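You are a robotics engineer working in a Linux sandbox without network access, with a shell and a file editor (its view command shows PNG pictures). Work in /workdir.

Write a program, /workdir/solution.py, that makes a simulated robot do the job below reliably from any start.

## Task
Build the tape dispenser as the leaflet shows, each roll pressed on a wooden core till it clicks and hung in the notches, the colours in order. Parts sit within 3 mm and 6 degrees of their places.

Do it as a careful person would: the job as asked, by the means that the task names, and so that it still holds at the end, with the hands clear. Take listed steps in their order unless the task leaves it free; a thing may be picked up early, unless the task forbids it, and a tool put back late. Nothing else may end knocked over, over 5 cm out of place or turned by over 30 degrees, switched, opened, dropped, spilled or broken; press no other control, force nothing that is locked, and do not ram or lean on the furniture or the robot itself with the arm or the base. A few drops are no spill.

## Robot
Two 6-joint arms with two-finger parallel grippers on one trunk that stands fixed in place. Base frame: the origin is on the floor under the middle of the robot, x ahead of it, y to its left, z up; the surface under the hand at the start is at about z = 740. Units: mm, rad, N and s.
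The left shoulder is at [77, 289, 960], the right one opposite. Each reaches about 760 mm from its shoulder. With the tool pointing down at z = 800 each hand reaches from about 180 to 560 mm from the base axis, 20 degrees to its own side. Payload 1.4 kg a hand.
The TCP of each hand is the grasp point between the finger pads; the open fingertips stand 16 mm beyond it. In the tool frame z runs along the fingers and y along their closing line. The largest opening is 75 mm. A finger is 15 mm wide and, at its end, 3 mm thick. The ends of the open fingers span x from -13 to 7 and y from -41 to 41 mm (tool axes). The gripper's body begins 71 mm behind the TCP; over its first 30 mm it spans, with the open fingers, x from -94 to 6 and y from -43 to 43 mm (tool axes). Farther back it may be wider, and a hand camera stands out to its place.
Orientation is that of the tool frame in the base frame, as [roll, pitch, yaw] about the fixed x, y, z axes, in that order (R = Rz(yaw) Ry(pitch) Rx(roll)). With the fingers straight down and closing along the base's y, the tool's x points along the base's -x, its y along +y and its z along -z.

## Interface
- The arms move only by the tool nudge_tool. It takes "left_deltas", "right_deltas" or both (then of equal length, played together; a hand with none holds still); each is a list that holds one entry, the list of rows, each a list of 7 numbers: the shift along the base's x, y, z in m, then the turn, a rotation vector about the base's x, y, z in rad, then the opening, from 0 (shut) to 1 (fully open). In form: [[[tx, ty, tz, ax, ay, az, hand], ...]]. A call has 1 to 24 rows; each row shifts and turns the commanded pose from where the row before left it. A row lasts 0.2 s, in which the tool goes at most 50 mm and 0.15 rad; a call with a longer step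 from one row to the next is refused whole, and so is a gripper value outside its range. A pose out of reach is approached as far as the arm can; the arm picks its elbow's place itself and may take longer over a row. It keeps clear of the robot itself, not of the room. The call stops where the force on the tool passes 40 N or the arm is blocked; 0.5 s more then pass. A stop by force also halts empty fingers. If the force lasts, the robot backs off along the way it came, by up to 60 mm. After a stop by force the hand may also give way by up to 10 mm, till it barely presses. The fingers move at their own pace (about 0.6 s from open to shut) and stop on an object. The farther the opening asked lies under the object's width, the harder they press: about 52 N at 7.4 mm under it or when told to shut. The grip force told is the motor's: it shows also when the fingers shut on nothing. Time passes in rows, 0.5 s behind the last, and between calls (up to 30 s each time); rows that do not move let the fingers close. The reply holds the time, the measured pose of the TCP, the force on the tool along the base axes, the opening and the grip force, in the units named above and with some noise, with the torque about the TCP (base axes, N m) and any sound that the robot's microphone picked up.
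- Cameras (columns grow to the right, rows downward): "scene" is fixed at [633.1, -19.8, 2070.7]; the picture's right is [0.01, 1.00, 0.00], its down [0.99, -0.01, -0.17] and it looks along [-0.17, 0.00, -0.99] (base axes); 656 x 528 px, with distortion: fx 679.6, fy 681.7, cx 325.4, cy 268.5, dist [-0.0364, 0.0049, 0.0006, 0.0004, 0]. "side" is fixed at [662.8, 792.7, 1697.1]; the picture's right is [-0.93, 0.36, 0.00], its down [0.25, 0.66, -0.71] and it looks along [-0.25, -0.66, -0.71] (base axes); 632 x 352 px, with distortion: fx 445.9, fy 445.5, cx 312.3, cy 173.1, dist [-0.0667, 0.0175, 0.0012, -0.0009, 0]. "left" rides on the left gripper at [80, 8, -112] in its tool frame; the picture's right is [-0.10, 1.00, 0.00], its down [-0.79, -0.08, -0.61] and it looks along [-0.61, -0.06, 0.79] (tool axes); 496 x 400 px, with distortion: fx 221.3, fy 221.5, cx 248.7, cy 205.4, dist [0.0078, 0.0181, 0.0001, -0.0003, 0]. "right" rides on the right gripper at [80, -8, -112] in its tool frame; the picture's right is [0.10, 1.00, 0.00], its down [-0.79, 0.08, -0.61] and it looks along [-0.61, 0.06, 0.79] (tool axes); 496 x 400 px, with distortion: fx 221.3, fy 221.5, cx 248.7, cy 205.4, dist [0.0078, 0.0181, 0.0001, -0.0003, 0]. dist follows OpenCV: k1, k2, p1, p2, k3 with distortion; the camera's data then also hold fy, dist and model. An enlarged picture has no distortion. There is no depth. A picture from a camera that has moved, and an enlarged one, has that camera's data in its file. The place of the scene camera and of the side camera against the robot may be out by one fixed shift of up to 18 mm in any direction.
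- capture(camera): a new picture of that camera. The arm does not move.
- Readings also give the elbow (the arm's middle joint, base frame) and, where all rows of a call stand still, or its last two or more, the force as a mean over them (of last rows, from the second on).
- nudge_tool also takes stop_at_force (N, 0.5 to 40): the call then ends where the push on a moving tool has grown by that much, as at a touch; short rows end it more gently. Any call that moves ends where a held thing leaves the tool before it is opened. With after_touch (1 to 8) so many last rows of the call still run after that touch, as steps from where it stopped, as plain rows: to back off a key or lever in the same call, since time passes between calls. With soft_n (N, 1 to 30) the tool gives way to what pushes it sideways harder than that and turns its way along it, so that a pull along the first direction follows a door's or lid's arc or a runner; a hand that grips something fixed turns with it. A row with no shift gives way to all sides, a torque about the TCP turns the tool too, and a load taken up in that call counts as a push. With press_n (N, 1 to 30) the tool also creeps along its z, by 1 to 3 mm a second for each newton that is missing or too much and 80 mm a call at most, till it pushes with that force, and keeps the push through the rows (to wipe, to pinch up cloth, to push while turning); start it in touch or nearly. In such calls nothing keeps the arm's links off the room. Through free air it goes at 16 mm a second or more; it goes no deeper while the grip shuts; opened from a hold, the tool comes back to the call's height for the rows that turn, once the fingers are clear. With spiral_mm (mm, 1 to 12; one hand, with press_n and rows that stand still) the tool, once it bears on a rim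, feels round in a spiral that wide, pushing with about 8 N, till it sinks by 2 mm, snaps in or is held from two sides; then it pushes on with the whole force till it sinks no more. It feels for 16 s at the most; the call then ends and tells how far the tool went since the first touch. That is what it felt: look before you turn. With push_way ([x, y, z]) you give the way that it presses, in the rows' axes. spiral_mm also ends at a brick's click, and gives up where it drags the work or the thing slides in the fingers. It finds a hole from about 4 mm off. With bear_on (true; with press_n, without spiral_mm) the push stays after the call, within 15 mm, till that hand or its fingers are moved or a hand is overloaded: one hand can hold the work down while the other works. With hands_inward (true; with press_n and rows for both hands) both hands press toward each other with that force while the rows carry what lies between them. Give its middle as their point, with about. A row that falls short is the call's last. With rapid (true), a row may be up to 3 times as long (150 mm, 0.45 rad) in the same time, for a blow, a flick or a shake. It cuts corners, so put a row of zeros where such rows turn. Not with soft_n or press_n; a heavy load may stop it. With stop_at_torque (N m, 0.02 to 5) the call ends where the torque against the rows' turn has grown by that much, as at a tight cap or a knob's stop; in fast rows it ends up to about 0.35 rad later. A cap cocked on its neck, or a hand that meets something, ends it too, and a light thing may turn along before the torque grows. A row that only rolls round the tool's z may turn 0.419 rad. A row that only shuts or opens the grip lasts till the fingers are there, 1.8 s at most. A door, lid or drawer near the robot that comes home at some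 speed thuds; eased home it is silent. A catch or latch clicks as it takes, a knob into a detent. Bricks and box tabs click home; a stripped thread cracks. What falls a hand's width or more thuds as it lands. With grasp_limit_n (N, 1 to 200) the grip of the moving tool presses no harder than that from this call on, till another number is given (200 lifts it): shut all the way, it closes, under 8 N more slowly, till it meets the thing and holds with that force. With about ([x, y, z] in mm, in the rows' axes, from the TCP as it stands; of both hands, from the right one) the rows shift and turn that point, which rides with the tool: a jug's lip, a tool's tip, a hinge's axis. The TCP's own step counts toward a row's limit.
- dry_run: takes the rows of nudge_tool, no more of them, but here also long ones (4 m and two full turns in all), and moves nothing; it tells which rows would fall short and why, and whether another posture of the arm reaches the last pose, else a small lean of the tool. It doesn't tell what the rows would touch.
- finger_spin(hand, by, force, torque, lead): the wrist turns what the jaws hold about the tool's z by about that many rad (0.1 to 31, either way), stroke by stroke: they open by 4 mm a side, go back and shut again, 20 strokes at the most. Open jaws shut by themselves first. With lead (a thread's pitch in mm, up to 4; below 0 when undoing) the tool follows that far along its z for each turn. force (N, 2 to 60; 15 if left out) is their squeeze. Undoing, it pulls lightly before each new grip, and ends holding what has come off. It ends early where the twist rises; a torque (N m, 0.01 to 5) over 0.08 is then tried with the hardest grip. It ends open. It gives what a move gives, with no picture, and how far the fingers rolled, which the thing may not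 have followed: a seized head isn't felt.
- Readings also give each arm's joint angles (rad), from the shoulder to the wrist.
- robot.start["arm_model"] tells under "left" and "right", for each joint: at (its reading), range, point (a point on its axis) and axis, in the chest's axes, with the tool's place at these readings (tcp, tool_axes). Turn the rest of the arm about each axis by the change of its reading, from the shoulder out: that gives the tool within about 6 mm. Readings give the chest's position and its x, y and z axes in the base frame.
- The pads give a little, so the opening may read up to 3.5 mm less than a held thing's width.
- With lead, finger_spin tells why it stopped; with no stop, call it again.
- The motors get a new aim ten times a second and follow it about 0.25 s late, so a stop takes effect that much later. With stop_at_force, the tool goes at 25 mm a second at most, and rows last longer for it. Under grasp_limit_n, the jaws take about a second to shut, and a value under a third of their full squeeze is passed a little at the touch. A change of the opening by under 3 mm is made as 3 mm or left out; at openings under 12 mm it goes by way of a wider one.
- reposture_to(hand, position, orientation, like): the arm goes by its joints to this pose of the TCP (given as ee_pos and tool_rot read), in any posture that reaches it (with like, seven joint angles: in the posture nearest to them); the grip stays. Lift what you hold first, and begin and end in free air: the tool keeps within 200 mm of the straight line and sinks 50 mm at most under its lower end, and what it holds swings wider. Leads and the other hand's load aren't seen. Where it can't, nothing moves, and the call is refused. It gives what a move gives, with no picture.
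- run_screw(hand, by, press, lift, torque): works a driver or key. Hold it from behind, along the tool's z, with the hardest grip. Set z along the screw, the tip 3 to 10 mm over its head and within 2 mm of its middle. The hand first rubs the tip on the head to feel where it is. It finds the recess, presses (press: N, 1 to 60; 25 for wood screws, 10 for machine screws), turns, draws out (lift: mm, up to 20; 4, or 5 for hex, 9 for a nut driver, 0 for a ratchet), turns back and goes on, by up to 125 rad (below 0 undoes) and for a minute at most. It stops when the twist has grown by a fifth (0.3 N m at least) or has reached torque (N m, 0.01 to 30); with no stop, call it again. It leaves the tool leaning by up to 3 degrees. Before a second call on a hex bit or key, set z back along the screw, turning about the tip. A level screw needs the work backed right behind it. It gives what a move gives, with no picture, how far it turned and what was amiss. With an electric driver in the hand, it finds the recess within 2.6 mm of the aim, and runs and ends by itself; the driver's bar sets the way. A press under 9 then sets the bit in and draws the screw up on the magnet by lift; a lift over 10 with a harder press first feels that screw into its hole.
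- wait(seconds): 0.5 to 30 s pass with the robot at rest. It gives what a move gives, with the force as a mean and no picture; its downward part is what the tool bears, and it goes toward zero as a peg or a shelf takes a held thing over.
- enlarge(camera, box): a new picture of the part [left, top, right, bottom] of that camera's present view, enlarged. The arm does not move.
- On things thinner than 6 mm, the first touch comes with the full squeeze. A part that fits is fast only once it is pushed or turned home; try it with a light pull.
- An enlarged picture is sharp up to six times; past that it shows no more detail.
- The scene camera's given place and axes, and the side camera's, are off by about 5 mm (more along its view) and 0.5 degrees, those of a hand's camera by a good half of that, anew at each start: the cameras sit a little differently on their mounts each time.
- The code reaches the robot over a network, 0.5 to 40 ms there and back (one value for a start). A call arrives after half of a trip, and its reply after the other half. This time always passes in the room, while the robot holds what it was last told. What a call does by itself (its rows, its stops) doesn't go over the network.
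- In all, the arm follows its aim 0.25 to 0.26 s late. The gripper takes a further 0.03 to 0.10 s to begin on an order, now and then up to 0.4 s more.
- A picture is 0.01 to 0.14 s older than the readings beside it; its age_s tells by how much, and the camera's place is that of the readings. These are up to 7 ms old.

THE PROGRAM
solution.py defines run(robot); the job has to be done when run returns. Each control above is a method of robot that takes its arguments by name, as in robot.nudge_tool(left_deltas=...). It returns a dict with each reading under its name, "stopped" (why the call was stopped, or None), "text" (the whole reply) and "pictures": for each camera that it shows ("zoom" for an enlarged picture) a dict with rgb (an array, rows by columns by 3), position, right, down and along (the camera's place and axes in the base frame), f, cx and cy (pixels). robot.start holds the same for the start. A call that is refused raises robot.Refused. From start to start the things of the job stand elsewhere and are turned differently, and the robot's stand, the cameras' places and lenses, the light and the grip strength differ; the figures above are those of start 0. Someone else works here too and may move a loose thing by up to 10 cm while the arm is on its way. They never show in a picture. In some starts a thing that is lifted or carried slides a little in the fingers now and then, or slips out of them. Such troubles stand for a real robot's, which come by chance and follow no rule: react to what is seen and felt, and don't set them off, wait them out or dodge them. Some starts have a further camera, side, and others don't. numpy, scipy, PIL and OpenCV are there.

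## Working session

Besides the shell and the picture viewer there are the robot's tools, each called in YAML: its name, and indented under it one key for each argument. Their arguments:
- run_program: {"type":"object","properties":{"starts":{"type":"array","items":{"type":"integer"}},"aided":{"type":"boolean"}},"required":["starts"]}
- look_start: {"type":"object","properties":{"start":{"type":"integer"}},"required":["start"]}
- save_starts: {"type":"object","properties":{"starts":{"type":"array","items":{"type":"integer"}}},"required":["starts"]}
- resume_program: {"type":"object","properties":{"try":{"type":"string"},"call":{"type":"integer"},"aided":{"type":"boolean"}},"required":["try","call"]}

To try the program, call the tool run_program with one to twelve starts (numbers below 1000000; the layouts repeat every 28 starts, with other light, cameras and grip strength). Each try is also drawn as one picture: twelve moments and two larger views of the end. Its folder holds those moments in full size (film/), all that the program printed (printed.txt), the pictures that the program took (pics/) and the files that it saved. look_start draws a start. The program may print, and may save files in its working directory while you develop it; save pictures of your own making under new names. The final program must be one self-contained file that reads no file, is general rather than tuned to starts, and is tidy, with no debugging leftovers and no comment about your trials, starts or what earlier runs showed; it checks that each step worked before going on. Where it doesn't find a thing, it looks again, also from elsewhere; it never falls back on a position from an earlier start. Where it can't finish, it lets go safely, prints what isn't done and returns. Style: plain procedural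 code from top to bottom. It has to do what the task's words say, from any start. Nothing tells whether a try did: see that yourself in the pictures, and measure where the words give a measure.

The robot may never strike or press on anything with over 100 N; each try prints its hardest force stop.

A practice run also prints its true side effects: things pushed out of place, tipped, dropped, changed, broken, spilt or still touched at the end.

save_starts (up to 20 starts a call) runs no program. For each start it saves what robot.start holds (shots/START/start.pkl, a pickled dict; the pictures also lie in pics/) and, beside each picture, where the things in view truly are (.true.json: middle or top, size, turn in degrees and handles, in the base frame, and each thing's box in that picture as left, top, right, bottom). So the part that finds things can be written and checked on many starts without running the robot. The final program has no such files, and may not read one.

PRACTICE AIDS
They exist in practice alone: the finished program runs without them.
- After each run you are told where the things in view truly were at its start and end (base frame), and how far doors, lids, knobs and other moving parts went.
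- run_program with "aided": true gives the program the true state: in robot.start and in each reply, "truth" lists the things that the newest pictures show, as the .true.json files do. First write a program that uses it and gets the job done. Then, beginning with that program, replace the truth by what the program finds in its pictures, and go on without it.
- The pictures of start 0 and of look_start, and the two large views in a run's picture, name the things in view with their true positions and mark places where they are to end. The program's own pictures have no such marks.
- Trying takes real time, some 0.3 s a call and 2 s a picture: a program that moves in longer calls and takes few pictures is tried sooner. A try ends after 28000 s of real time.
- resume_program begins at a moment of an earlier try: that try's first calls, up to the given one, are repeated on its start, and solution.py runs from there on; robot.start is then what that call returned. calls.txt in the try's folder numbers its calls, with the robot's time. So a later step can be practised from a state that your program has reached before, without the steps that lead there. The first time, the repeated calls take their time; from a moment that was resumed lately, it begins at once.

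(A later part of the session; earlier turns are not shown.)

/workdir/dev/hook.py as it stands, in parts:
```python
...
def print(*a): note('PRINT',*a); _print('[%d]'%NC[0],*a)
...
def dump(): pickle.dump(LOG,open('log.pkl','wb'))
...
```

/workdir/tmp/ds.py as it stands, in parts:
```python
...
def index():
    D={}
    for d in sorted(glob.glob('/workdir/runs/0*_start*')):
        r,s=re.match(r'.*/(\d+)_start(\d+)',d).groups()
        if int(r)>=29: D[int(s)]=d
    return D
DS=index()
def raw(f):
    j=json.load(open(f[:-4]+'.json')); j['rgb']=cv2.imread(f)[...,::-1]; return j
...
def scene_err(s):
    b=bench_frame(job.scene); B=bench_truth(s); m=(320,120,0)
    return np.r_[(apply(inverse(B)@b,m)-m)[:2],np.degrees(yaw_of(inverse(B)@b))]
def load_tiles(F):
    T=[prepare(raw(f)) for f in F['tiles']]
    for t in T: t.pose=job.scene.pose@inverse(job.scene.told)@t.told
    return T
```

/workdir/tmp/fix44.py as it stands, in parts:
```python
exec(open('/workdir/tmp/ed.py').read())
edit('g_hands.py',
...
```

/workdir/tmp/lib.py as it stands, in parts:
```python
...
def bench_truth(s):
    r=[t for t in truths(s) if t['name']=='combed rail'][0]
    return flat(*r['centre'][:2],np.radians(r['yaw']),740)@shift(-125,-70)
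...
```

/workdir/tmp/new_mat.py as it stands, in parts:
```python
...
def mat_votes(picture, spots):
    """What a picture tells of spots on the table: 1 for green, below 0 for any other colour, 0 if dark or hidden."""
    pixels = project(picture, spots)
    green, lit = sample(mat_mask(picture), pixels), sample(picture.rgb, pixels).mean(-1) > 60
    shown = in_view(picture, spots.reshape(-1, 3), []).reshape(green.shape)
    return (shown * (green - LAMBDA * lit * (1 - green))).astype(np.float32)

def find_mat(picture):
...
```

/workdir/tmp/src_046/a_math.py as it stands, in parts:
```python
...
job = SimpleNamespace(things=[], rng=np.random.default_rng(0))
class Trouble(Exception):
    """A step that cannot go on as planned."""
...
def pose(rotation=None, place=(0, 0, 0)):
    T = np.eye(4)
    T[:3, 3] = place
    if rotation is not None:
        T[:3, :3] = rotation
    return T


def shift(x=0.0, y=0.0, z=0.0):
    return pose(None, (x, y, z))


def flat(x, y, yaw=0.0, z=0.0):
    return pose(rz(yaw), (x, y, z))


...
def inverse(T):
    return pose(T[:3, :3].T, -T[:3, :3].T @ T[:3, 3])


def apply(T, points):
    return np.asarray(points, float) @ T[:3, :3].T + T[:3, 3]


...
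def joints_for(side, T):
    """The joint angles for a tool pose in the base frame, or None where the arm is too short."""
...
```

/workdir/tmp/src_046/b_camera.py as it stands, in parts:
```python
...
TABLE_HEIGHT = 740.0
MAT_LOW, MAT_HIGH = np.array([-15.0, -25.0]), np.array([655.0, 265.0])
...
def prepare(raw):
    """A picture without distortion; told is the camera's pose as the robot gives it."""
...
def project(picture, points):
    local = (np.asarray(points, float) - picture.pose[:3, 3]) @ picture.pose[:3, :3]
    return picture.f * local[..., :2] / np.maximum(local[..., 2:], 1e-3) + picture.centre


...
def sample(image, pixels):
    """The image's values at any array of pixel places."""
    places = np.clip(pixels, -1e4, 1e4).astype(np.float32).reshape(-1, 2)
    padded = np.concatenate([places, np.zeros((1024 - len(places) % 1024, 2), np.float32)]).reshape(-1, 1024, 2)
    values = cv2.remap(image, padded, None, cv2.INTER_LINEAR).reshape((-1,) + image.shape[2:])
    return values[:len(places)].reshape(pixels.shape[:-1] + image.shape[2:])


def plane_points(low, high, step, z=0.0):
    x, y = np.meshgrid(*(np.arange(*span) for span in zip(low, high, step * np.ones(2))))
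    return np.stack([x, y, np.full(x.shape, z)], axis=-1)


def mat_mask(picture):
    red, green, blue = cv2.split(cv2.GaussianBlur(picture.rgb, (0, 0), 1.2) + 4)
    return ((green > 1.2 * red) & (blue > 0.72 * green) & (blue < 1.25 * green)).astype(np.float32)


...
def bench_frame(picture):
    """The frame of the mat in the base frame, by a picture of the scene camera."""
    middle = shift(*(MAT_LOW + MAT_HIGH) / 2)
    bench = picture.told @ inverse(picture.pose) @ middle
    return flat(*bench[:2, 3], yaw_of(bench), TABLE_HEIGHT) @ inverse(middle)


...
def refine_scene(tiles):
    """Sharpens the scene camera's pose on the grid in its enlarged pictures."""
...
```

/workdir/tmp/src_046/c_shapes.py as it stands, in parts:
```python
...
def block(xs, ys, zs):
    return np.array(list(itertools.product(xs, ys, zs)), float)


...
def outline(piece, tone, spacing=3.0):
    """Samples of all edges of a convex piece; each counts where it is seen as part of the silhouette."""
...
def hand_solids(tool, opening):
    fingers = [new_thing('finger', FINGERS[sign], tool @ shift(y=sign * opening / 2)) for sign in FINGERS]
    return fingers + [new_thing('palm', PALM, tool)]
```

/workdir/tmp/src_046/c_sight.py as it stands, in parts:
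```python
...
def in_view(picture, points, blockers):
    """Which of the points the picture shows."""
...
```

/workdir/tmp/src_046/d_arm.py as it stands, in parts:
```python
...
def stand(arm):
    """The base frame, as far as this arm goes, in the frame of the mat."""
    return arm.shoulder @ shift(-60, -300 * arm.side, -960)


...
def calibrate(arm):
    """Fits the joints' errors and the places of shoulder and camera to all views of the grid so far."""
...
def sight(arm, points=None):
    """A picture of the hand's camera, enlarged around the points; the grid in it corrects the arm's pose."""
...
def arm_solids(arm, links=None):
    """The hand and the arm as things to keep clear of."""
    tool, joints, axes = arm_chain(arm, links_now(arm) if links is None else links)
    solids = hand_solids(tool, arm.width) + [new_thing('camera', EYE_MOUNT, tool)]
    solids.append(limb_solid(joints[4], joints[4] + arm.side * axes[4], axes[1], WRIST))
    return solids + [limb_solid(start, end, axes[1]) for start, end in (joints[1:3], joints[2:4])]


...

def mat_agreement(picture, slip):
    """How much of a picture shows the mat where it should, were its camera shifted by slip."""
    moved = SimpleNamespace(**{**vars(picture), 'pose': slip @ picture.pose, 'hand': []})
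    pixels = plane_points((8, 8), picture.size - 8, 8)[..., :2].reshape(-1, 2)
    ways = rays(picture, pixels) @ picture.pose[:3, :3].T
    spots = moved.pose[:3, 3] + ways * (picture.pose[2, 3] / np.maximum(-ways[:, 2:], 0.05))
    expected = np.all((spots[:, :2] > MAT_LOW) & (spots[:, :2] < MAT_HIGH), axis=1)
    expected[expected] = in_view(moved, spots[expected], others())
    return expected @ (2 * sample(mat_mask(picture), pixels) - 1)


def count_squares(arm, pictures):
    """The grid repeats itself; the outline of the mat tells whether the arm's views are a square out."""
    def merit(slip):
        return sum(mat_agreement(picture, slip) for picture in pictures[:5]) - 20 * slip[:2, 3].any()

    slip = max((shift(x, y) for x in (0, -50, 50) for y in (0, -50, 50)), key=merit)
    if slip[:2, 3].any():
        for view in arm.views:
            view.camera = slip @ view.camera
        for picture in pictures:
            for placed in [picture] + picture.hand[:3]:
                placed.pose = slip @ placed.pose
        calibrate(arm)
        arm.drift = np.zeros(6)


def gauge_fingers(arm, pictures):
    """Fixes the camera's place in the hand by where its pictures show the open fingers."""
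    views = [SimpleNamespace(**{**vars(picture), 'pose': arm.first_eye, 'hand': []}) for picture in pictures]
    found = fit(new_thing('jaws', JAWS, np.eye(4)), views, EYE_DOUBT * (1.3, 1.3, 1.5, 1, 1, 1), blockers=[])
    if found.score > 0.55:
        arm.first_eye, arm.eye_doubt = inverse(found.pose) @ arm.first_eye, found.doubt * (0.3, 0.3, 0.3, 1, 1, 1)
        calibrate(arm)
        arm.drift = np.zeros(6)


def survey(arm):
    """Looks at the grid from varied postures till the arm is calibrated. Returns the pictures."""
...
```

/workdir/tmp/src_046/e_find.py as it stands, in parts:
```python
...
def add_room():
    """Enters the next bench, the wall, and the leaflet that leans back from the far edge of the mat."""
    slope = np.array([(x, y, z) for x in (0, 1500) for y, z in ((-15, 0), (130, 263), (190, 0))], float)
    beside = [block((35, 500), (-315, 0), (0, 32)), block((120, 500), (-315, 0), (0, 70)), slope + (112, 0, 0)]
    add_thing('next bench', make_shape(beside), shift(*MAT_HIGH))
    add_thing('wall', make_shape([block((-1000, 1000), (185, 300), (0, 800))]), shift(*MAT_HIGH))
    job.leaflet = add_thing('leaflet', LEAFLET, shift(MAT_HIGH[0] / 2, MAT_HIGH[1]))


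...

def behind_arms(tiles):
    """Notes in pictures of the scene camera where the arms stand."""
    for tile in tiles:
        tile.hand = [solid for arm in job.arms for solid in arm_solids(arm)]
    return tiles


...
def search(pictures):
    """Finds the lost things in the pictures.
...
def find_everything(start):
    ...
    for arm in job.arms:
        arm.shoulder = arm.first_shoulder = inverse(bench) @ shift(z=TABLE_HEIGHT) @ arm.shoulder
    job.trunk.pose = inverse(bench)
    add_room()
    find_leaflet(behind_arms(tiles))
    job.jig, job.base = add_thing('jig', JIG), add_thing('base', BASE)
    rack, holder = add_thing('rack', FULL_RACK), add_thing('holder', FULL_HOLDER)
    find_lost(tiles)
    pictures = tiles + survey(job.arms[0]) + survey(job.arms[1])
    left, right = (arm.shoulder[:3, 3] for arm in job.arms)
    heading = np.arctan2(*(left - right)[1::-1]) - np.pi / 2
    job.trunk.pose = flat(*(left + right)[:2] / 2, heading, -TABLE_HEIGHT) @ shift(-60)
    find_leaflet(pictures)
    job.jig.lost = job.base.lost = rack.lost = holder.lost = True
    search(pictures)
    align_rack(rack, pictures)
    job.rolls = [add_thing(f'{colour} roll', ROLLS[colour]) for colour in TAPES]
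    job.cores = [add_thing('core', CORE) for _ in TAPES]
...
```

View /workdir/tmp/a.png

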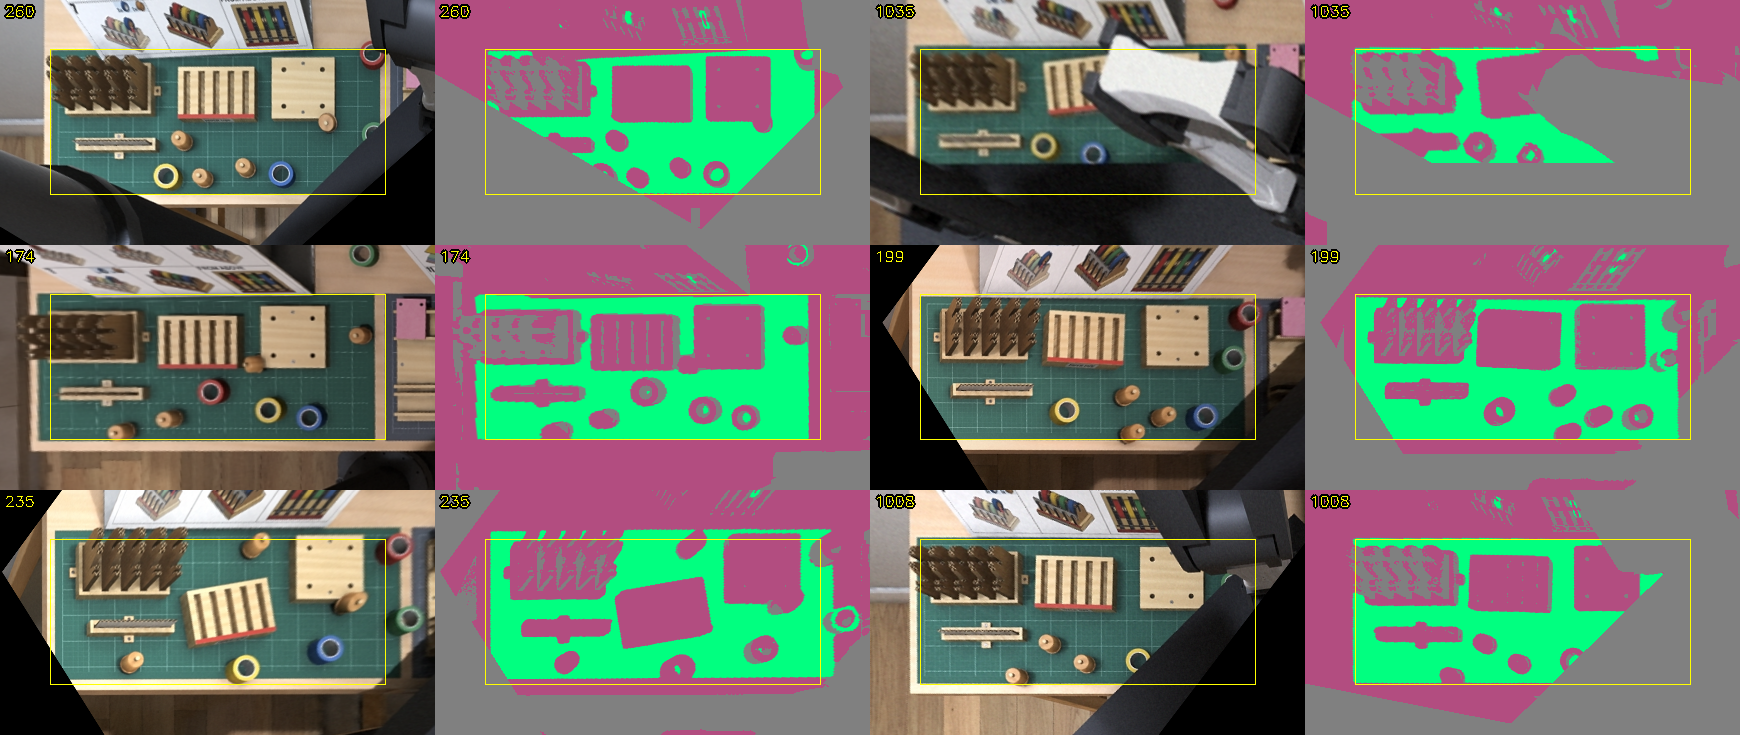

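```bash
cd /workdir && sed -i 's/return (shown \* (green - LAMBDA \* lit \* (1 - green))).astype(np.float32)/return (green - LAMBDA * shown * lit * (1 - green)).astype(np.float32)/' tmp/new_mat.py && cat >> tmp/ds.py <<'E'
def place_arms():
    bench=bench_frame(job.scene)
    for arm in job.arms: arm.shoulder=arm.first_shoulder=inverse(bench)@shift(z=TABLE_HEIGHT)@arm.shoulder
    job.trunk.pose=inverse(bench)
def replay(arm,f):
    "take the recorded picture f as a sight"
    global photograph
    p=prepare(raw(f)); m=joints_for(arm.side,p.told@inverse(arm.lens_eye))
    arm.slack=np.clip(arm.slack+(m-arm.motors)/0.004,-1,1); arm.motors=m; photograph=lambda *a:p
    q=sight(arm); q.file=f; return q
_setup=setup
def setup(s):
    F=_setup(s)
    for a in job.arms:
        a.lens=prepare(raw(F['first'][a.name])); a.lens_eye=a.eye.copy()
    return F
E
cat > tmp/q.py <<'E'
exec(open('/workdir/tmp/ds.py').read()); exec(open('/workdir/tmp/new_mat.py').read())
old=pickle.load(open('tmp/ds_old.pkl','rb')); R={}; t0=time.time()
k=int(sys.argv[1])
for s in list(DS)[k::2]:
    F=setup(s); sc=find_mat(job.scene); e0=scene_err(s); T=load_tiles(F); refine_scene(T); e=scene_err(s)
    if np.abs(e[:2]).max()>20: print(s,'scene',e0,e,flush=True)
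    place_arms(); B=bench_truth(s); r=dict(scene=job.scene.pose,tiles=[(f,t.pose) for f,t in zip(F['tiles'],T)],e=e,e0=e0,score=sc,trunk=job.trunk.pose)
    for a in job.arms:
        P=[]; slips=[]
        for f in F[a.name]:
            if len(a.views)>=8: break
            p=replay(a,f)
            if p.support: P.append(p)
        chest=apply(B@stand(a),(60,0,960))
        r[a.name]=dict(pics=[(p.file,p.pose,p.tool) for p in P],chest=chest,shoulder=a.shoulder,rest=a.rest)
        if np.abs(chest[:2]-(60,0)).max()>14 or len(P)<6: print(s,a.name,len(P),chest,flush=True)
        a.motors=a.rest.copy()
    R[s]=r; pickle.dump(R,open(f'tmp/ds_new{k}.pkl','wb'))
print(time.time()-t0)
E
export OMP_NUM_THREADS=1; (python tmp/q.py 0 > tmp/o0 2>&1 & python tmp/q.py 1 > tmp/o1 2>&1; wait); cat tmp/o0 tmp/o1
```

```text
176 left 8 [ 27.82  32.98 957.65]
196 right 8 [  8.27 -35.76 955.98]
198 left 8 [ 25.77  32.77 958.08]
202 left 8 [ 48.54  48.97 957.03]
235 left 8 [ 17.64  39.01 952.35]
240 right 8 [  7.26   0.14 955.9 ]
281 left 8 [ 75.4    1.43 956.03]
302 right 8 [ 74.72   1.78 952.72]
1003 right 8 [ 74.38   3.57 951.9 ]
1005 right 8 [113.79  30.59 952.26]
1007 left 8 [ 43.81  -2.9  959.25]
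1009 left 8 [108.66 -32.31 960.5 ]
418 left 8 [ 32.92 -35.48 954.62]
1014 right 8 [  1.08  -1.93 956.86]
1018 left 8 [ 75.17   3.17 956.04]
494 left 8 [ 45.69  -1.77 952.48]
503 left 8 [ 43.38  -2.3  960.25]
503 right 8 [ 74.68   2.85 957.52]
498 right 8 [ 75.4    2.39 953.36]
504 right 8 [ 11.4  -37.14 955.  ]
506 scene [  6.28 -19.92  -0.  ] [  3.18 -20.86  -0.37]
1030 right 8 [ 75.95   3.06 955.05]
1063 left 8 [ 43.13  -1.87 959.58]
337.2809388637543
169 right 8 [ 74.29  -2.33 955.97]
193 right 8 [ 75.26  -3.59 954.09]
195 left 8 [ 43.31  -3.57 959.28]
195 right 8 [ 74.29   2.78 958.77]
225 left 8 [ 74.45   2.31 957.65]
249 right 8 [ 75.13  -5.03 952.37]
234 left 8 [ 77.29   4.17 957.81]
262 left 8 [ 75.73   2.   956.68]
280 right 8 [  6.83 -37.79 957.04]
291 right 8 [ 45.96   0.99 956.91]
320 right 8 [ 48.79 -48.3  955.79]
414 right 8 [ 76.61   3.25 953.43]
422 left 8 [ 25.51  32.74 958.44]
447 left 8 [ 45.38  -3.44 960.09]
502 right 8 [ 37.13  33.97 955.97]
505 left 8 [ 75.71   3.58 957.61]
516 right 8 [ 43.33   1.81 959.36]
1033 right 8 [ 75.43  -4.77 952.33]
1035 left 8 [ 44.03  -4.41 957.96]
1035 right 8 [ 74.25   1.87 955.37]
1091 left 8 [ 40.93  -3.21 959.1 ]
1091 right 8 [ 76.19   1.68 959.49]
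337.05311489105225
```

```bash
cd /workdir && cat >> tmp/ds.py <<'E'
def cachedR():
    R={}
    for k in(0,1): R.update(pickle.load(open(f'/workdir/tmp/ds_new{k}.pkl','rb')))
    return R
def true_slip(s,r,name):
    B=bench_truth(s); e=apply(inverse(B),(60,300 if name=='left' else -300,960))-r[name]['shoulder'][:3,3]
    return np.round(e[:2]/50)*50, e
def pics_of(s,r,name):
    slip=shift(*true_slip(s,r,name)[0]); P=[]
    for f,po,tool in r[name]['pics']:
        p=prepare(raw(f)); p.pose=slip@po; p.hand=hand_solids(slip@tool,75); P.append(p)
    return P
E
cat > tmp/q.py <<'E'
exec(open('/workdir/tmp/ds.py').read()); exec(open('/workdir/tmp/new_mat.py').read())
R=cachedR(); k=int(sys.argv[1])
if k==0:
    E_=np.array([[true_slip(s,r,n)[1][:2]-true_slip(s,r,n)[0] for n in('left','right')] for s,r in R.items()]); print(E_.std(0),np.abs(E_).max(0),np.abs(E_[:,0]-E_[:,1]).max(0))
spots=plane_points(MAT_LOW-97.5,MAT_HIGH+100,5); out={}
def parts(p,blockers=[]):
    pixels=project(p,spots); green=sample(mat_mask(p),pixels); b=sample(p.rgb,pixels).mean(-1)
    shown=in_view(p,spots.reshape(-1,3),blockers).reshape(green.shape)
    front=((spots-p.pose[:3,3])@p.pose[:3,2]>20)
    sharp=p.f*p.pose[2,3]/((spots-p.pose[:3,3])**2).sum(2)
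    return np.array([green*front,shown,b/255,np.minimum(sharp,4)]).astype('f2')
for s in list(R)[k::2]:
    r=R[s]; F=setup(s); job.scene.pose=r['scene']; place_arms(); solids=[q for a in job.arms for q in arm_solids(a)]+[job.trunk]; T=[]
    for f,po in r['tiles']:
        t=prepare(raw(f)); t.pose=po; t.hand=solids; T.append(t)
    job.scene.hand=solids
    out[s]=dict(scene=[parts(job.scene)],tiles=[parts(t) for t in T],left=[parts(p) for p in pics_of(s,r,'left')],right=[parts(p) for p in pics_of(s,r,'right')])
pickle.dump(out,open(f'tmp/votes{k}.pkl','wb'))
E
export OMP_NUM_THREADS=1; (python tmp/q.py 0 > tmp/o0 2>&1 & python tmp/q.py 1 > tmp/o1 2>&1; wait); cat tmp/o0 tmp/o1; ls -la tmp/votes*.pkl
cat > tmp/q2.py <<'E'
import numpy as np,pickle,itertools
np.set_printoptions(precision=2,suppress=True,linewidth=200)
V={}
for k in(0,1): V.update(pickle.load(open(f'/workdir/tmp/votes{k}.pkl','rb')))
def table(v):
    return np.array([[v[20+dy:20+dy+58,20+dx:20+dx+134].sum() for dx in(-10,0,10)] for dy in(-10,0,10)])
def margin(v):
    t=table(v); m=t[1,1]; t[1,1]=-1e9; return (m-t.max())/100
def votes(P,lam,thr,mode):
    P=np.array(P,'f4'); g,sh,b,w=P.transpose(1,0,2,3); v=g-lam*sh*(b*255>thr)*(1-g)
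    if mode=='sum': return v.sum(0)
    if mode=='w': return (v*np.minimum(w,1)).sum(0)
    if mode=='clip': return (v*np.minimum(w,1)).sum(0).clip(-lam,1)
if __name__=='__main__':
  for who,n in(('scene',1),('tiles',6),('left',1),('left',3),('left',8),('right',1),('right',3),('right',8)):
    for mode in('sum','w','clip'):
      row=[]
      for lam,thr in((.2,60),(.4,60),(.7,60),(.4,90),(1,90)):
        m=np.array([margin(votes(v[who][:n],lam,thr,mode)) for v in V.values()]); row.append('%d bad min %.2f p5 %.2f'%((m<=0).sum(),m.min(),np.percentile(m,5)))
      print(who,n,mode,' | '.join(row))
E
python tmp/q2.py
```

```text
[[5.   7.83]
 [5.92 8.12]] [[11.48 18.62]
 [13.98 15.35]] [17.59 32.79]
-rw-r--r-- 1 agent agent 200874109 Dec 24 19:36 tmp/votes0.pkl
-rw-r--r-- 1 agent agent 200874110 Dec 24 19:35 tmp/votes1.pkl
scene 1 sum 0 bad min 0.37 p5 2.27 | 0 bad min 0.63 p5 2.16 | 2 bad min -1.32 p5 1.51 | 0 bad min 0.81 p5 2.44 | 1 bad min -1.31 p5 1.69
scene 1 w 0 bad min 0.06 p5 0.79 | 0 bad min 0.12 p5 0.81 | 1 bad min -0.41 p5 0.73 | 0 bad min 0.15 p5 0.85 | 1 bad min -0.44 p5 0.77
scene 1 clip 0 bad min 0.06 p5 0.79 | 0 bad min 0.12 p5 0.81 | 1 bad min -0.41 p5 0.73 | 0 bad min 0.15 p5 0.85 | 1 bad min -0.44 p5 0.77
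tiles 6 sum 0 bad min 0.71 p5 4.18 | 0 bad min 1.18 p5 4.44 | 1 bad min -0.49 p5 3.56 | 0 bad min 1.32 p5 4.52 | 0 bad min 1.86 p5 3.53
tiles 6 w 0 bad min 0.71 p5 4.13 | 0 bad min 1.18 p5 4.08 | 0 bad min 0.08 p5 3.76 | 0 bad min 1.32 p5 4.32 | 0 bad min 2.00 p5 4.13
tiles 6 clip 0 bad min 0.53 p5 2.54 | 0 bad min 0.92 p5 2.70 | 0 bad min 1.14 p5 2.54 | 0 bad min 1.00 p5 2.80 | 0 bad min 1.29 p5 2.72
left 1 sum 5 bad min -2.18 p5 0.01 | 2 bad min -0.86 p5 0.24 | 6 bad min -0.48 p5 0.02 | 7 bad min -1.17 p5 -0.00 | 5 bad min -0.71 p5 0.04
left 1 w 5 bad min -0.07 p5 0.00 | 1 bad min -0.00 p5 0.06 | 1 bad min -0.00 p5 0.12 | 7 bad min -0.04 p5 -0.00 | 1 bad min -0.00 p5 0.06
left 1 clip 5 bad min -0.07 p5 0.00 | 1 bad min -0.00 p5 0.06 | 1 bad min -0.00 p5 0.12 | 7 bad min -0.04 p5 -0.00 | 1 bad min -0.00 p5 0.06
left 3 sum 0 bad min 0.09 p5 0.69 | 0 bad min 0.15 p5 1.22 | 0 bad min 0.23 p5 1.91 | 0 bad min 0.09 p5 0.76 | 0 bad min 0.17 p5 1.47
left 3 w 0 bad min 0.03 p5 0.20 | 0 bad min 0.04 p5 0.33 | 0 bad min 0.06 p5 0.52 | 0 bad min 0.03 p5 0.22 | 0 bad min 0.05 p5 0.38
left 3 clip 0 bad min 0.03 p5 0.20 | 0 bad min 0.04 p5 0.33 | 0 bad min 0.06 p5 0.52 | 0 bad min 0.03 p5 0.22 | 0 bad min 0.05 p5 0.38
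left 8 sum 0 bad min 4.61 p5 6.83 | 0 bad min 7.08 p5 8.79 | 0 bad min 8.00 p5 10.27 | 0 bad min 4.17 p5 7.83 | 0 bad min 7.19 p5 9.03
left 8 w 0 bad min 1.89 p5 2.26 | 0 bad min 2.73 p5 3.18 | 0 bad min 3.26 p5 4.24 | 0 bad min 1.78 p5 2.97 | 0 bad min 2.95 p5 3.60
left 8 clip 0 bad min 1.61 p5 2.01 | 0 bad min 2.05 p5 2.75 | 0 bad min 1.41 p5 3.38 | 0 bad min 1.55 p5 2.63 | 0 bad min 0.21 p5 2.94
right 1 sum 6 bad min -0.16 p5 0.19 | 6 bad min -0.16 p5 0.16 | 11 bad min -0.24 p5 -0.06 | 6 bad min -0.16 p5 0.18 | 6 bad min -0.16 p5 0.09
right 1 w 6 bad min -0.02 p5 0.03 | 6 bad min -0.02 p5 0.02 | 10 bad min -0.03 p5 -0.01 | 6 bad min -0.02 p5 0.03 | 7 bad min -0.19 p5 0.00
right 1 clip 6 bad min -0.02 p5 0.03 | 6 bad min -0.02 p5 0.02 | 10 bad min -0.03 p5 -0.01 | 6 bad min -0.02 p5 0.03 | 7 bad min -0.19 p5 0.00
right 3 sum 0 bad min 1.29 p5 1.97 | 0 bad min 1.71 p5 2.30 | 0 bad min 1.26 p5 2.04 | 0 bad min 1.26 p5 2.02 | 0 bad min 1.39 p5 1.96
right 3 w 0 bad min 0.37 p5 0.53 | 0 bad min 0.53 p5 0.73 | 0 bad min 0.48 p5 0.68 | 0 bad min 0.36 p5 0.57 | 0 bad min 0.55 p5 0.69
right 3 clip 0 bad min 0.37 p5 0.49 | 0 bad min 0.53 p5 0.73 | 0 bad min 0.48 p5 0.68 | 0 bad min 0.36 p5 0.51 | 0 bad min 0.55 p5 0.68
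right 8 sum 0 bad min 5.21 p5 6.36 | 0 bad min 4.75 p5 5.96 | 0 bad min 3.34 p5 4.68 | 0 bad min 4.92 p5 6.31 | 0 bad min 4.13 p5 5.73
right 8 w 0 bad min 1.29 p5 1.70 | 0 bad min 1.38 p5 1.68 | 0 bad min 1.21 p5 1.57 | 0 bad min 1.20 p5 1.74 | 0 bad min 1.38 p5 1.67
right 8 clip 0 bad min 1.18 p5 1.51 | 0 bad min 1.32 p5 1.63 | 0 bad min 1.21 p5 1.53 | 0 bad min 1.13 p5 1.52 | 0 bad min 1.26 p5 1.60
```

```bash
cd /workdir && cat > tmp/q3.py <<'E'
exec(open('/workdir/tmp/q2.py').read().split("if __name__")[0])
for lam,thr in((.4,60),(.4,80),(.5,80)):
    m=[];m0=[]
    for s,v in V.items():
        bare=(np.array(v['left']+v['right'],'f4')[:,0].max(0)>.5)[20:78,20:154]
        x=votes(v['tiles'],lam,thr,'sum')
        t=np.array([[(x[20+dy:78+dy,20+dx:154+dx]*bare).sum() for dx in(-10,0,10)] for dy in(-10,0,10)]); a=t[1,1]; t[1,1]=-1e9; m.append((a-t.max())/100); m0.append(margin(x))
    m=np.array(m); o=np.argsort(m)[:4]; print(lam,thr,[(list(V)[i],round(m[i],1),round(m0[i],1)) for i in o],np.percentile(m,5))
    for who in('left','right'):
        print(who,[round(min(margin(votes(v[who][:n],lam,thr,'sum')) for v in V.values()),1) for n in range(1,9)])
for l in range(28):
    G=np.mean([np.array(v['left']+v['right'],'f4')[:,0].max(0) for s,v in V.items() if s%28==l],0)
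    print(l,-15+5*(G[20:78].mean(0)[140:160]/G[20:78].mean(0)[146:150].max()).clip(0,1)[10:].sum().round(1)+650,end=' | ')
E
python tmp/q3.py; echo; grep -n "reposture" runs/046_start1030/calls.txt; grep -c . runs/046_start1030/calls.txt; grep -n "reposture" runs/046_start1029/calls.txt
```

```text
0.4 60 [(1035, np.float32(8.0), np.float32(1.2)), (1063, np.float32(9.6), np.float32(5.6)), (502, np.float32(15.1), np.float32(5.4)), (237, np.float32(16.5), np.float32(6.1))] 17.788418
left [np.float32(-0.9), np.float32(0.1), np.float32(0.1), np.float32(1.7), np.float32(2.6), np.float32(4.3), np.float32(6.5), np.float32(7.1)]
right [np.float32(-0.2), np.float32(0.6), np.float32(1.7), np.float32(2.0), np.float32(2.5), np.float32(2.6), np.float32(3.9), np.float32(4.8)]
0.4 80 [(1035, np.float32(7.6), np.float32(1.3)), (1063, np.float32(9.2), np.float32(5.6)), (502, np.float32(15.3), np.float32(5.2)), (237, np.float32(15.6), np.float32(5.6))] 16.862986
left [np.float32(-1.0), np.float32(-0.2), np.float32(0.1), np.float32(1.0), np.float32(1.4), np.float32(3.8), np.float32(4.5), np.float32(4.4)]
right [np.float32(-0.2), np.float32(0.4), np.float32(1.2), np.float32(1.3), np.float32(2.3), np.float32(2.6), np.float32(3.1), np.float32(4.7)]
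0.5 80 [(1035, np.float32(7.9), np.float32(1.6)), (1063, np.float32(9.5), np.float32(5.8)), (237, np.float32(16.2), np.float32(6.0)), (502, np.float32(16.2), np.float32(5.5))] 17.34936
left [np.float32(-0.3), np.float32(-0.1), np.float32(0.1), np.float32(1.4), np.float32(1.9), np.float32(4.4), np.float32(5.1), np.float32(5.0)]
right [np.float32(-0.2), np.float32(0.6), np.float32(1.3), np.float32(1.4), np.float32(2.5), np.float32(2.5), np.float32(3.8), np.float32(4.5)]
0 649.5 | 1 651.5 | 2 646.0 | 3 645.5 | 4 648.0 | 5 645.5 | 6 646.5 | 7 645.5 | 8 652.0 | 9 645.0 | 10 645.5 | 11 653.0 | 12 653.0 | 13 646.0 | 14 644.0 | 15 645.5 | 16 647.0 | 17 647.5 | 18 643.5 | 19 653.0 | 20 644.5 | 21 647.5 | 22 647.5 | 23 648.0 | 24 645.0 | 25 650.0 | 26 645.5 | 27 651.0 | 
1:1 0.9 s reposture_to
4:4 8.0 s reposture_to
64:64 178.7 s reposture_to
85:85 218.9 s reposture_to
100:100 239.6 s reposture_to
313:313 556.7 s reposture_to
359:359 629.0 s reposture_to
387:387 689.8 s reposture_to
595
1:1 0.8 s reposture_to
3:3 5.1 s reposture_to
487:487 868.5 s reposture_to
545:545 976.9 s reposture_to
563:563 1011.4 s reposture_to
```

```bash
cd /workdir && cat > tmp/q.py <<'E'
exec(open('/workdir/tmp/ds.py').read()); exec(open('/workdir/tmp/new_mat.py').read())
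R=cachedR(); P=plane_points((-60,-60),(700,300),1)
for s in list(R)[3::16]:
    G=0;N=0
    for n in('left','right'):
        for p in pics_of(s,R[s],n):
            px=project(p,P); w=in_view(p,P.reshape(-1,3),[]).reshape(P.shape[:2])*np.minimum(p.f*p.pose[2,3]/((P-p.pose[:3,3])**2).sum(2),1)**3*(sample(p.rgb,px).max(-1)>35)
            G=G+w*sample(mat_mask(p),px); N=N+w
    G=G/(N+1e-9)>.5
    x=np.nonzero(G[60:300].mean(0)>.3)[0]-60; y=np.nonzero(G[:,60:680].mean(1)>.3)[0]-60
    print(s,s%28,x[0],x[-1],y[0],y[-1])
E
python tmp/q.py; grep -n "MAT_HIGH\|MAT_LOW" src/*.py | cut -c1-170; sed -n '60,66p;82,87p;97,102p;310,315p;356,361p;384,389p' runs/046_start1030/calls.txt | tr '\n' ';'
```

```text
176 8 -13 643 -23 258
242 18 -11 642 -23 260
1009 1 -13 643 -23 254
501 25 -13 643 -23 261
180 12 -14 643 -23 262
260 8 -13 643 -23 260
1010 2 -13 643 -23 260
502 26 -13 643 -23 261
src/b_camera.py:4:MAT_LOW, MAT_HIGH = np.array([-15.0, -25.0]), np.array([655.0, 265.0])
src/b_camera.py:146:    size = ((MAT_HIGH - MAT_LOW) / step).round().astype(int)
src/b_camera.py:153:            best = score, frame @ shift(*(points[row, column, :2] - (MAT_LOW + MAT_HIGH) / 2))
src/b_camera.py:161:    middle = shift(*(MAT_LOW + MAT_HIGH) / 2)
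src/b_camera.py:182:    away = job.scene.pose[:3, 3] - (*(MAT_LOW + MAT_HIGH) / 2, 0)
src/d_arm.py:427:    expected = np.all((spots[:, :2] > MAT_LOW) & (spots[:, :2] < MAT_HIGH), axis=1)
src/d_arm.py:467:        if links is not None and np.all((centre > MAT_LOW + 70) & (centre < MAT_HIGH - 70)) \
src/e_find.py:29:    add_thing('next bench', make_shape(beside), shift(*MAT_HIGH))
src/e_find.py:30:    add_thing('wall', make_shape([block((-1000, 1000), (185, 300), (0, 800))]), shift(*MAT_HIGH))
src/e_find.py:31:    job.leaflet = add_thing('leaflet', LEAFLET, shift(MAT_HIGH[0] / 2, MAT_HIGH[1]))
src/e_find.py:36:    xs = np.arange(MAT_HIGH[0] / 2, MAT_HIGH[0] - 20, 5)
src/e_find.py:37:    spots = np.array([(x, MAT_HIGH[1] - 4 + 0.555 * z, z) for x in xs for z in range(10, 80, 10)])
src/e_find.py:45:        job.leaflet.pose = shift(xs[white][-1] + 3 - LEAFLET.corners[:, 0].max(), MAT_HIGH[1] - 4)
60 171.8 s enlarge;61 174.2 s nudge_tool;62 175.6 s nudge_tool;63 178.0 s nudge_tool;64 178.7 s reposture_to;65 178.7 s enlarge;66 183.2 s nudge_tool;82 214.8 s nudge_tool;83 215.8 s nudge_tool;84 218.1 s nudge_tool;85 218.9 s reposture_to;86 218.9 s enlarge;87 224.0 s nudge_tool;97 235.9 s nudge_tool;98 235.9 s enlarge;99 238.8 s nudge_tool;100 239.6 s reposture_to;101 240.5 s nudge_tool;102 242.9 s nudge_tool;310 554.2 s nudge_tool;311 554.2 s enlarge;312 555.9 s nudge_tool;313 556.7 s reposture_to;314 558.2 s nudge_tool;315 559.5 s nudge_tool;356 622.0 s nudge_tool;357 624.8 s nudge_tool;358 628.2 s nudge_tool;359 629.0 s reposture_to;360 629.9 s nudge_tool;361 632.2 s nudge_tool;384 687.5 s nudge_tool;385 687.5 s enlarge;386 689.1 s nudge_tool;387 689.8 s reposture_to;388 689.8 s enlarge;389 691.5 s nudge_tool;
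```

```bash
cd /workdir && cat tmp/ed.py && cat > tmp/e1.py <<'E'
exec(open('/workdir/tmp/ed.py').read())
import re
def cut(file,name):
    t=open(file).read(); m=re.search(r'^def %s\(.*?(?=^\S)'%name,t.replace('\n\n\n','\n\n\n'),re.S|re.M)
    i=t.index('def %s('%name); j=t.index('\n\n\n',i)+3; open(file,'w').write(t[:i]+t[j:])
B,D,F='src/b_camera.py','src/d_arm.py','src/e_find.py'
cut(B,'find_mat'); cut(D,'mat_agreement'); cut(D,'count_squares')
def rep(file,old,new):
    t=open(file).read(); assert t.count(old)==1,(file,old,t.count(old)); open(file,'w').write(t.replace(old,new))
rep(B,"np.array([655.0, 265.0])\n","np.array([645.0, 265.0])\nMAT_MIDDLE = (MAT_LOW + MAT_HIGH) / 2\n")
rep(B,"middle = shift(*(MAT_LOW + MAT_HIGH) / 2)","middle = shift(*MAT_MIDDLE)")
rep(B,"(*(MAT_LOW + MAT_HIGH) / 2, 0)","(*MAT_MIDDLE, 0)")
rep(D,"def gauge_fingers(",'''# ---------------------------------------------------------------- finding the mat and calibrating on it

MAT_SPOTS = plane_points(MAT_LOW + 5, MAT_HIGH, 10).reshape(-1, 3)


def behind_arms(pictures):
    """Notes in pictures of the scene camera where the arms stand."""
    for picture in pictures:
        picture.hand = [solid for arm in job.arms for solid in arm_solids(arm)]
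    return pictures


def mat_votes(picture, spots):
    """What a picture says of spots on the table: 1 if green, 0 if dark or behind the robot, else less than 0."""
    pixels = project(picture, spots)
    green, lit = sample(mat_mask(picture), pixels), sample(picture.rgb, pixels).mean(-1) > 60
    shown = in_view(picture, spots.reshape(-1, 3), [job.trunk]).reshape(green.shape)
    return (green - 0.4 * (shown & lit) * (1 - green)).astype(np.float32)


def find_mat(picture):
    """Sets the pose of a picture of the scene camera from the mat's outline."""
    picture.pose = shift(z=-TABLE_HEIGHT) @ picture.told
    step, half, best = 4, 800, (-np.inf, None)
    points, centre = plane_points((-half, -half), (half, half), step), shift(half / 2)
    votes = mat_votes(*behind_arms([picture]), apply(centre, points))
    size = ((MAT_HIGH - MAT_LOW) / step).round().astype(int)
    for yaw in np.radians(np.arange(-180, 0, 1.5)):
        view = sample(votes, apply(flat(half, half, yaw), points)[..., :2] / step)
        inside, green_inside, green_near = (cv2.boxFilter(image, -1, tuple(size + more), normalize=False)
                                            for image, more in ((view, 0), (view.clip(0), 0), (view.clip(0), 16)))
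        _, score, _, (column, row) = cv2.minMaxLoc(inside - (green_near - green_inside))
        if score > best[0]:
            best = score, centre @ flat(0, 0, yaw) @ shift(*(points[row, column, :2] - MAT_MIDDLE))
    if best[0] < 0.03 * size.prod():
        raise Trouble('the cutting mat is not in view')
    picture.pose = inverse(best[1]) @ picture.pose


def count_squares(pictures, spots):
    """The grid repeats itself, so pictures are shifted by whole squares till the spots are green. Returns the shift."""
    def merit(slip):
        return sum(mat_votes(picture, spots - slip[:3, 3]).sum() for picture in pictures) - 20 * slip[:2, 3].any()

    slip = max((shift(x, y) for x in (0, -50, 50) for y in (0, -50, 50)), key=merit)
    for picture in pictures:
        for placed in [picture] + picture.hand:
            placed.pose = slip @ placed.pose
    return slip


def gauge_fingers(''')
rep(D,"        count_squares(arm, pictures)\n",'''        slip = count_squares(pictures, MAT_SPOTS)
        if slip[:2, 3].any():
            for view in arm.views:
                view.camera = slip @ view.camera
            calibrate(arm)
            arm.drift = np.zeros(6)
''')
cut(F,'behind_arms')
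rep(F,"beside = [block((35, 500), (-315, 0), (0, 32)), block((120, 500), (-315, 0), (0, 70)), slope + (112, 0, 0)]","beside = [block((45, 500), (-315, 0), (0, 32)), block((130, 500), (-315, 0), (0, 70)), slope + (122, 0, 0)]")
rep(F,"shift(MAT_HIGH[0] / 2, MAT_HIGH[1])","shift(MAT_MIDDLE[0], MAT_HIGH[1])")
rep(F,"np.arange(MAT_HIGH[0] / 2, MAT_HIGH[0] - 20, 5)","np.arange(MAT_MIDDLE[0], MAT_HIGH[0] - 10, 5)")
rep(F,"    pictures = tiles + survey(job.arms[0]) + survey(job.arms[1])\n",'''    views = survey(job.arms[0]) + survey(job.arms[1])
    bare = np.max([mat_votes(view, MAT_SPOTS) for view in views], axis=0) > 0.5
    job.scene.pose, pictures = count_squares(tiles, MAT_SPOTS[bare]) @ job.scene.pose, tiles + views
''')
E
python tmp/e1.py && diff -r tmp/src_046 src | head -220; awk 'length>120' src/*.py
```

```text
def edit(p,*pairs):
    p=p if '/' in p else 'src/'+p
    s=open('/workdir/'+p).read()
    for a,b in pairs:
        assert s.count(a)==1,(p,a,s.count(a))
        s=s.replace(a,b)
    open('/workdir/'+p,'w').write(s)
def redo(p,name,new):
    """replace a whole top-level def"""
    import re
    p=p if '/' in p else 'src/'+p
    s=open('/workdir/'+p).read()
    m=re.search(r'^def %s\(.*?(?=^\S|\Z)'%name,s,re.S|re.M); assert m,name
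    s=s[:m.start()]+(new.strip('\n')+'\n\n\n' if new.strip() else '')+s[m.end():]
    open('/workdir/'+p,'w').write(s)
diff -r tmp/src_046/b_camera.py src/b_camera.py
4c4,5
< MAT_LOW, MAT_HIGH = np.array([-15.0, -25.0]), np.array([655.0, 265.0])
---
> MAT_LOW, MAT_HIGH = np.array([-15.0, -25.0]), np.array([645.0, 265.0])
> MAT_MIDDLE = (MAT_LOW + MAT_HIGH) / 2
141,158d141
< def find_mat(picture):
<     """Sets the pose of a picture of the scene camera from the mat; green counts most just inside its outline."""
<     picture.pose = shift(z=-TABLE_HEIGHT) @ picture.told
<     mask, step, best = mat_mask(picture), 4, (-np.inf, None)
<     points = plane_points((-800, -800), (800, 800), step)
<     size = ((MAT_HIGH - MAT_LOW) / step).round().astype(int)
<     for yaw in np.radians(np.arange(-180, 0, 1.5)):
<         frame = flat(400, 0, yaw)
<         view = sample(mask, project(picture, apply(frame, points)))
<         inner, whole, outer = (cv2.boxFilter(view, -1, tuple(size + more), normalize=False) for more in (-8, 0, 16))
<         _, score, _, (column, row) = cv2.minMaxLoc(whole + 0.5 * (whole - inner) - (outer - whole))
<         if score > best[0]:
<             best = score, frame @ shift(*(points[row, column, :2] - (MAT_LOW + MAT_HIGH) / 2))
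<     if best[0] < 0.2 * size.prod():
<         raise Trouble('the cutting mat is not in view')
<     picture.pose = inverse(best[1]) @ picture.pose
< 
< 
161c144
<     middle = shift(*(MAT_LOW + MAT_HIGH) / 2)
---
>     middle = shift(*MAT_MIDDLE)
182c165
<     away = job.scene.pose[:3, 3] - (*(MAT_LOW + MAT_HIGH) / 2, 0)
---
>     away = job.scene.pose[:3, 3] - (*MAT_MIDDLE, 0)
diff -r tmp/src_046/d_arm.py src/d_arm.py
421,429c421
< def mat_agreement(picture, slip):
<     """How much of a picture shows the mat where it should, were its camera shifted by slip."""
<     moved = SimpleNamespace(**{**vars(picture), 'pose': slip @ picture.pose, 'hand': []})
<     pixels = plane_points((8, 8), picture.size - 8, 8)[..., :2].reshape(-1, 2)
<     ways = rays(picture, pixels) @ picture.pose[:3, :3].T
<     spots = moved.pose[:3, 3] + ways * (picture.pose[2, 3] / np.maximum(-ways[:, 2:], 0.05))
<     expected = np.all((spots[:, :2] > MAT_LOW) & (spots[:, :2] < MAT_HIGH), axis=1)
<     expected[expected] = in_view(moved, spots[expected], others())
<     return expected @ (2 * sample(mat_mask(picture), pixels) - 1)
---
> # ---------------------------------------------------------------- finding the mat and calibrating on it
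430a423
> MAT_SPOTS = plane_points(MAT_LOW + 5, MAT_HIGH, 10).reshape(-1, 3)
432,433c425,461
< def count_squares(arm, pictures):
<     """The grid repeats itself; the outline of the mat tells whether the arm's views are a square out."""
---
> 
> def behind_arms(pictures):
>     """Notes in pictures of the scene camera where the arms stand."""
>     for picture in pictures:
>         picture.hand = [solid for arm in job.arms for solid in arm_solids(arm)]
>     return pictures
> 
> 
> def mat_votes(picture, spots):
>     """What a picture says of spots on the table: 1 if green, 0 if dark or behind the robot, else less than 0."""
>     pixels = project(picture, spots)
>     green, lit = sample(mat_mask(picture), pixels), sample(picture.rgb, pixels).mean(-1) > 60
>     shown = in_view(picture, spots.reshape(-1, 3), [job.trunk]).reshape(green.shape)
>     return (green - 0.4 * (shown & lit) * (1 - green)).astype(np.float32)
> 
> 
> def find_mat(picture):
>     """Sets the pose of a picture of the scene camera from the mat's outline."""
>     picture.pose = shift(z=-TABLE_HEIGHT) @ picture.told
>     step, half, best = 4, 800, (-np.inf, None)
>     points, centre = plane_points((-half, -half), (half, half), step), shift(half / 2)
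>     votes = mat_votes(*behind_arms([picture]), apply(centre, points))
>     size = ((MAT_HIGH - MAT_LOW) / step).round().astype(int)
>     for yaw in np.radians(np.arange(-180, 0, 1.5)):
>         view = sample(votes, apply(flat(half, half, yaw), points)[..., :2] / step)
>         inside, green_inside, green_near = (cv2.boxFilter(image, -1, tuple(size + more), normalize=False)
>                                             for image, more in ((view, 0), (view.clip(0), 0), (view.clip(0), 16)))
>         _, score, _, (column, row) = cv2.minMaxLoc(inside - (green_near - green_inside))
>         if score > best[0]:
>             best = score, centre @ flat(0, 0, yaw) @ shift(*(points[row, column, :2] - MAT_MIDDLE))
>     if best[0] < 0.03 * size.prod():
>         raise Trouble('the cutting mat is not in view')
>     picture.pose = inverse(best[1]) @ picture.pose
> 
> 
> def count_squares(pictures, spots):
>     """The grid repeats itself, so pictures are shifted by whole squares till the spots are green. Returns the shift."""
435c463
<         return sum(mat_agreement(picture, slip) for picture in pictures[:5]) - 20 * slip[:2, 3].any()
---
>         return sum(mat_votes(picture, spots - slip[:3, 3]).sum() for picture in pictures) - 20 * slip[:2, 3].any()
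438,445c466,469
<     if slip[:2, 3].any():
<         for view in arm.views:
<             view.camera = slip @ view.camera
<         for picture in pictures:
<             for placed in [picture] + picture.hand[:3]:
<                 placed.pose = slip @ placed.pose
<         calibrate(arm)
<         arm.drift = np.zeros(6)
---
>     for picture in pictures:
>         for placed in [picture] + picture.hand:
>             placed.pose = slip @ placed.pose
>     return slip
480c504,509
<         count_squares(arm, pictures)
---
>         slip = count_squares(pictures, MAT_SPOTS)
>         if slip[:2, 3].any():
>             for view in arm.views:
>                 view.camera = slip @ view.camera
>             calibrate(arm)
>             arm.drift = np.zeros(6)
diff -r tmp/src_046/e_find.py src/e_find.py
28c28
<     beside = [block((35, 500), (-315, 0), (0, 32)), block((120, 500), (-315, 0), (0, 70)), slope + (112, 0, 0)]
---
>     beside = [block((45, 500), (-315, 0), (0, 32)), block((130, 500), (-315, 0), (0, 70)), slope + (122, 0, 0)]
31c31
<     job.leaflet = add_thing('leaflet', LEAFLET, shift(MAT_HIGH[0] / 2, MAT_HIGH[1]))
---
>     job.leaflet = add_thing('leaflet', LEAFLET, shift(MAT_MIDDLE[0], MAT_HIGH[1]))
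36c36
<     xs = np.arange(MAT_HIGH[0] / 2, MAT_HIGH[0] - 20, 5)
---
>     xs = np.arange(MAT_MIDDLE[0], MAT_HIGH[0] - 10, 5)
49,55d48
< def behind_arms(tiles):
<     """Notes in pictures of the scene camera where the arms stand."""
<     for tile in tiles:
<         tile.hand = [solid for arm in job.arms for solid in arm_solids(arm)]
<     return tiles
< 
< 
332c325,327
<     pictures = tiles + survey(job.arms[0]) + survey(job.arms[1])
---
>     views = survey(job.arms[0]) + survey(job.arms[1])
>     bare = np.max([mat_votes(view, MAT_SPOTS) for view in views], axis=0) > 0.5
>     job.scene.pose, pictures = count_squares(tiles, MAT_SPOTS[bare]) @ job.scene.pose, tiles + views
```

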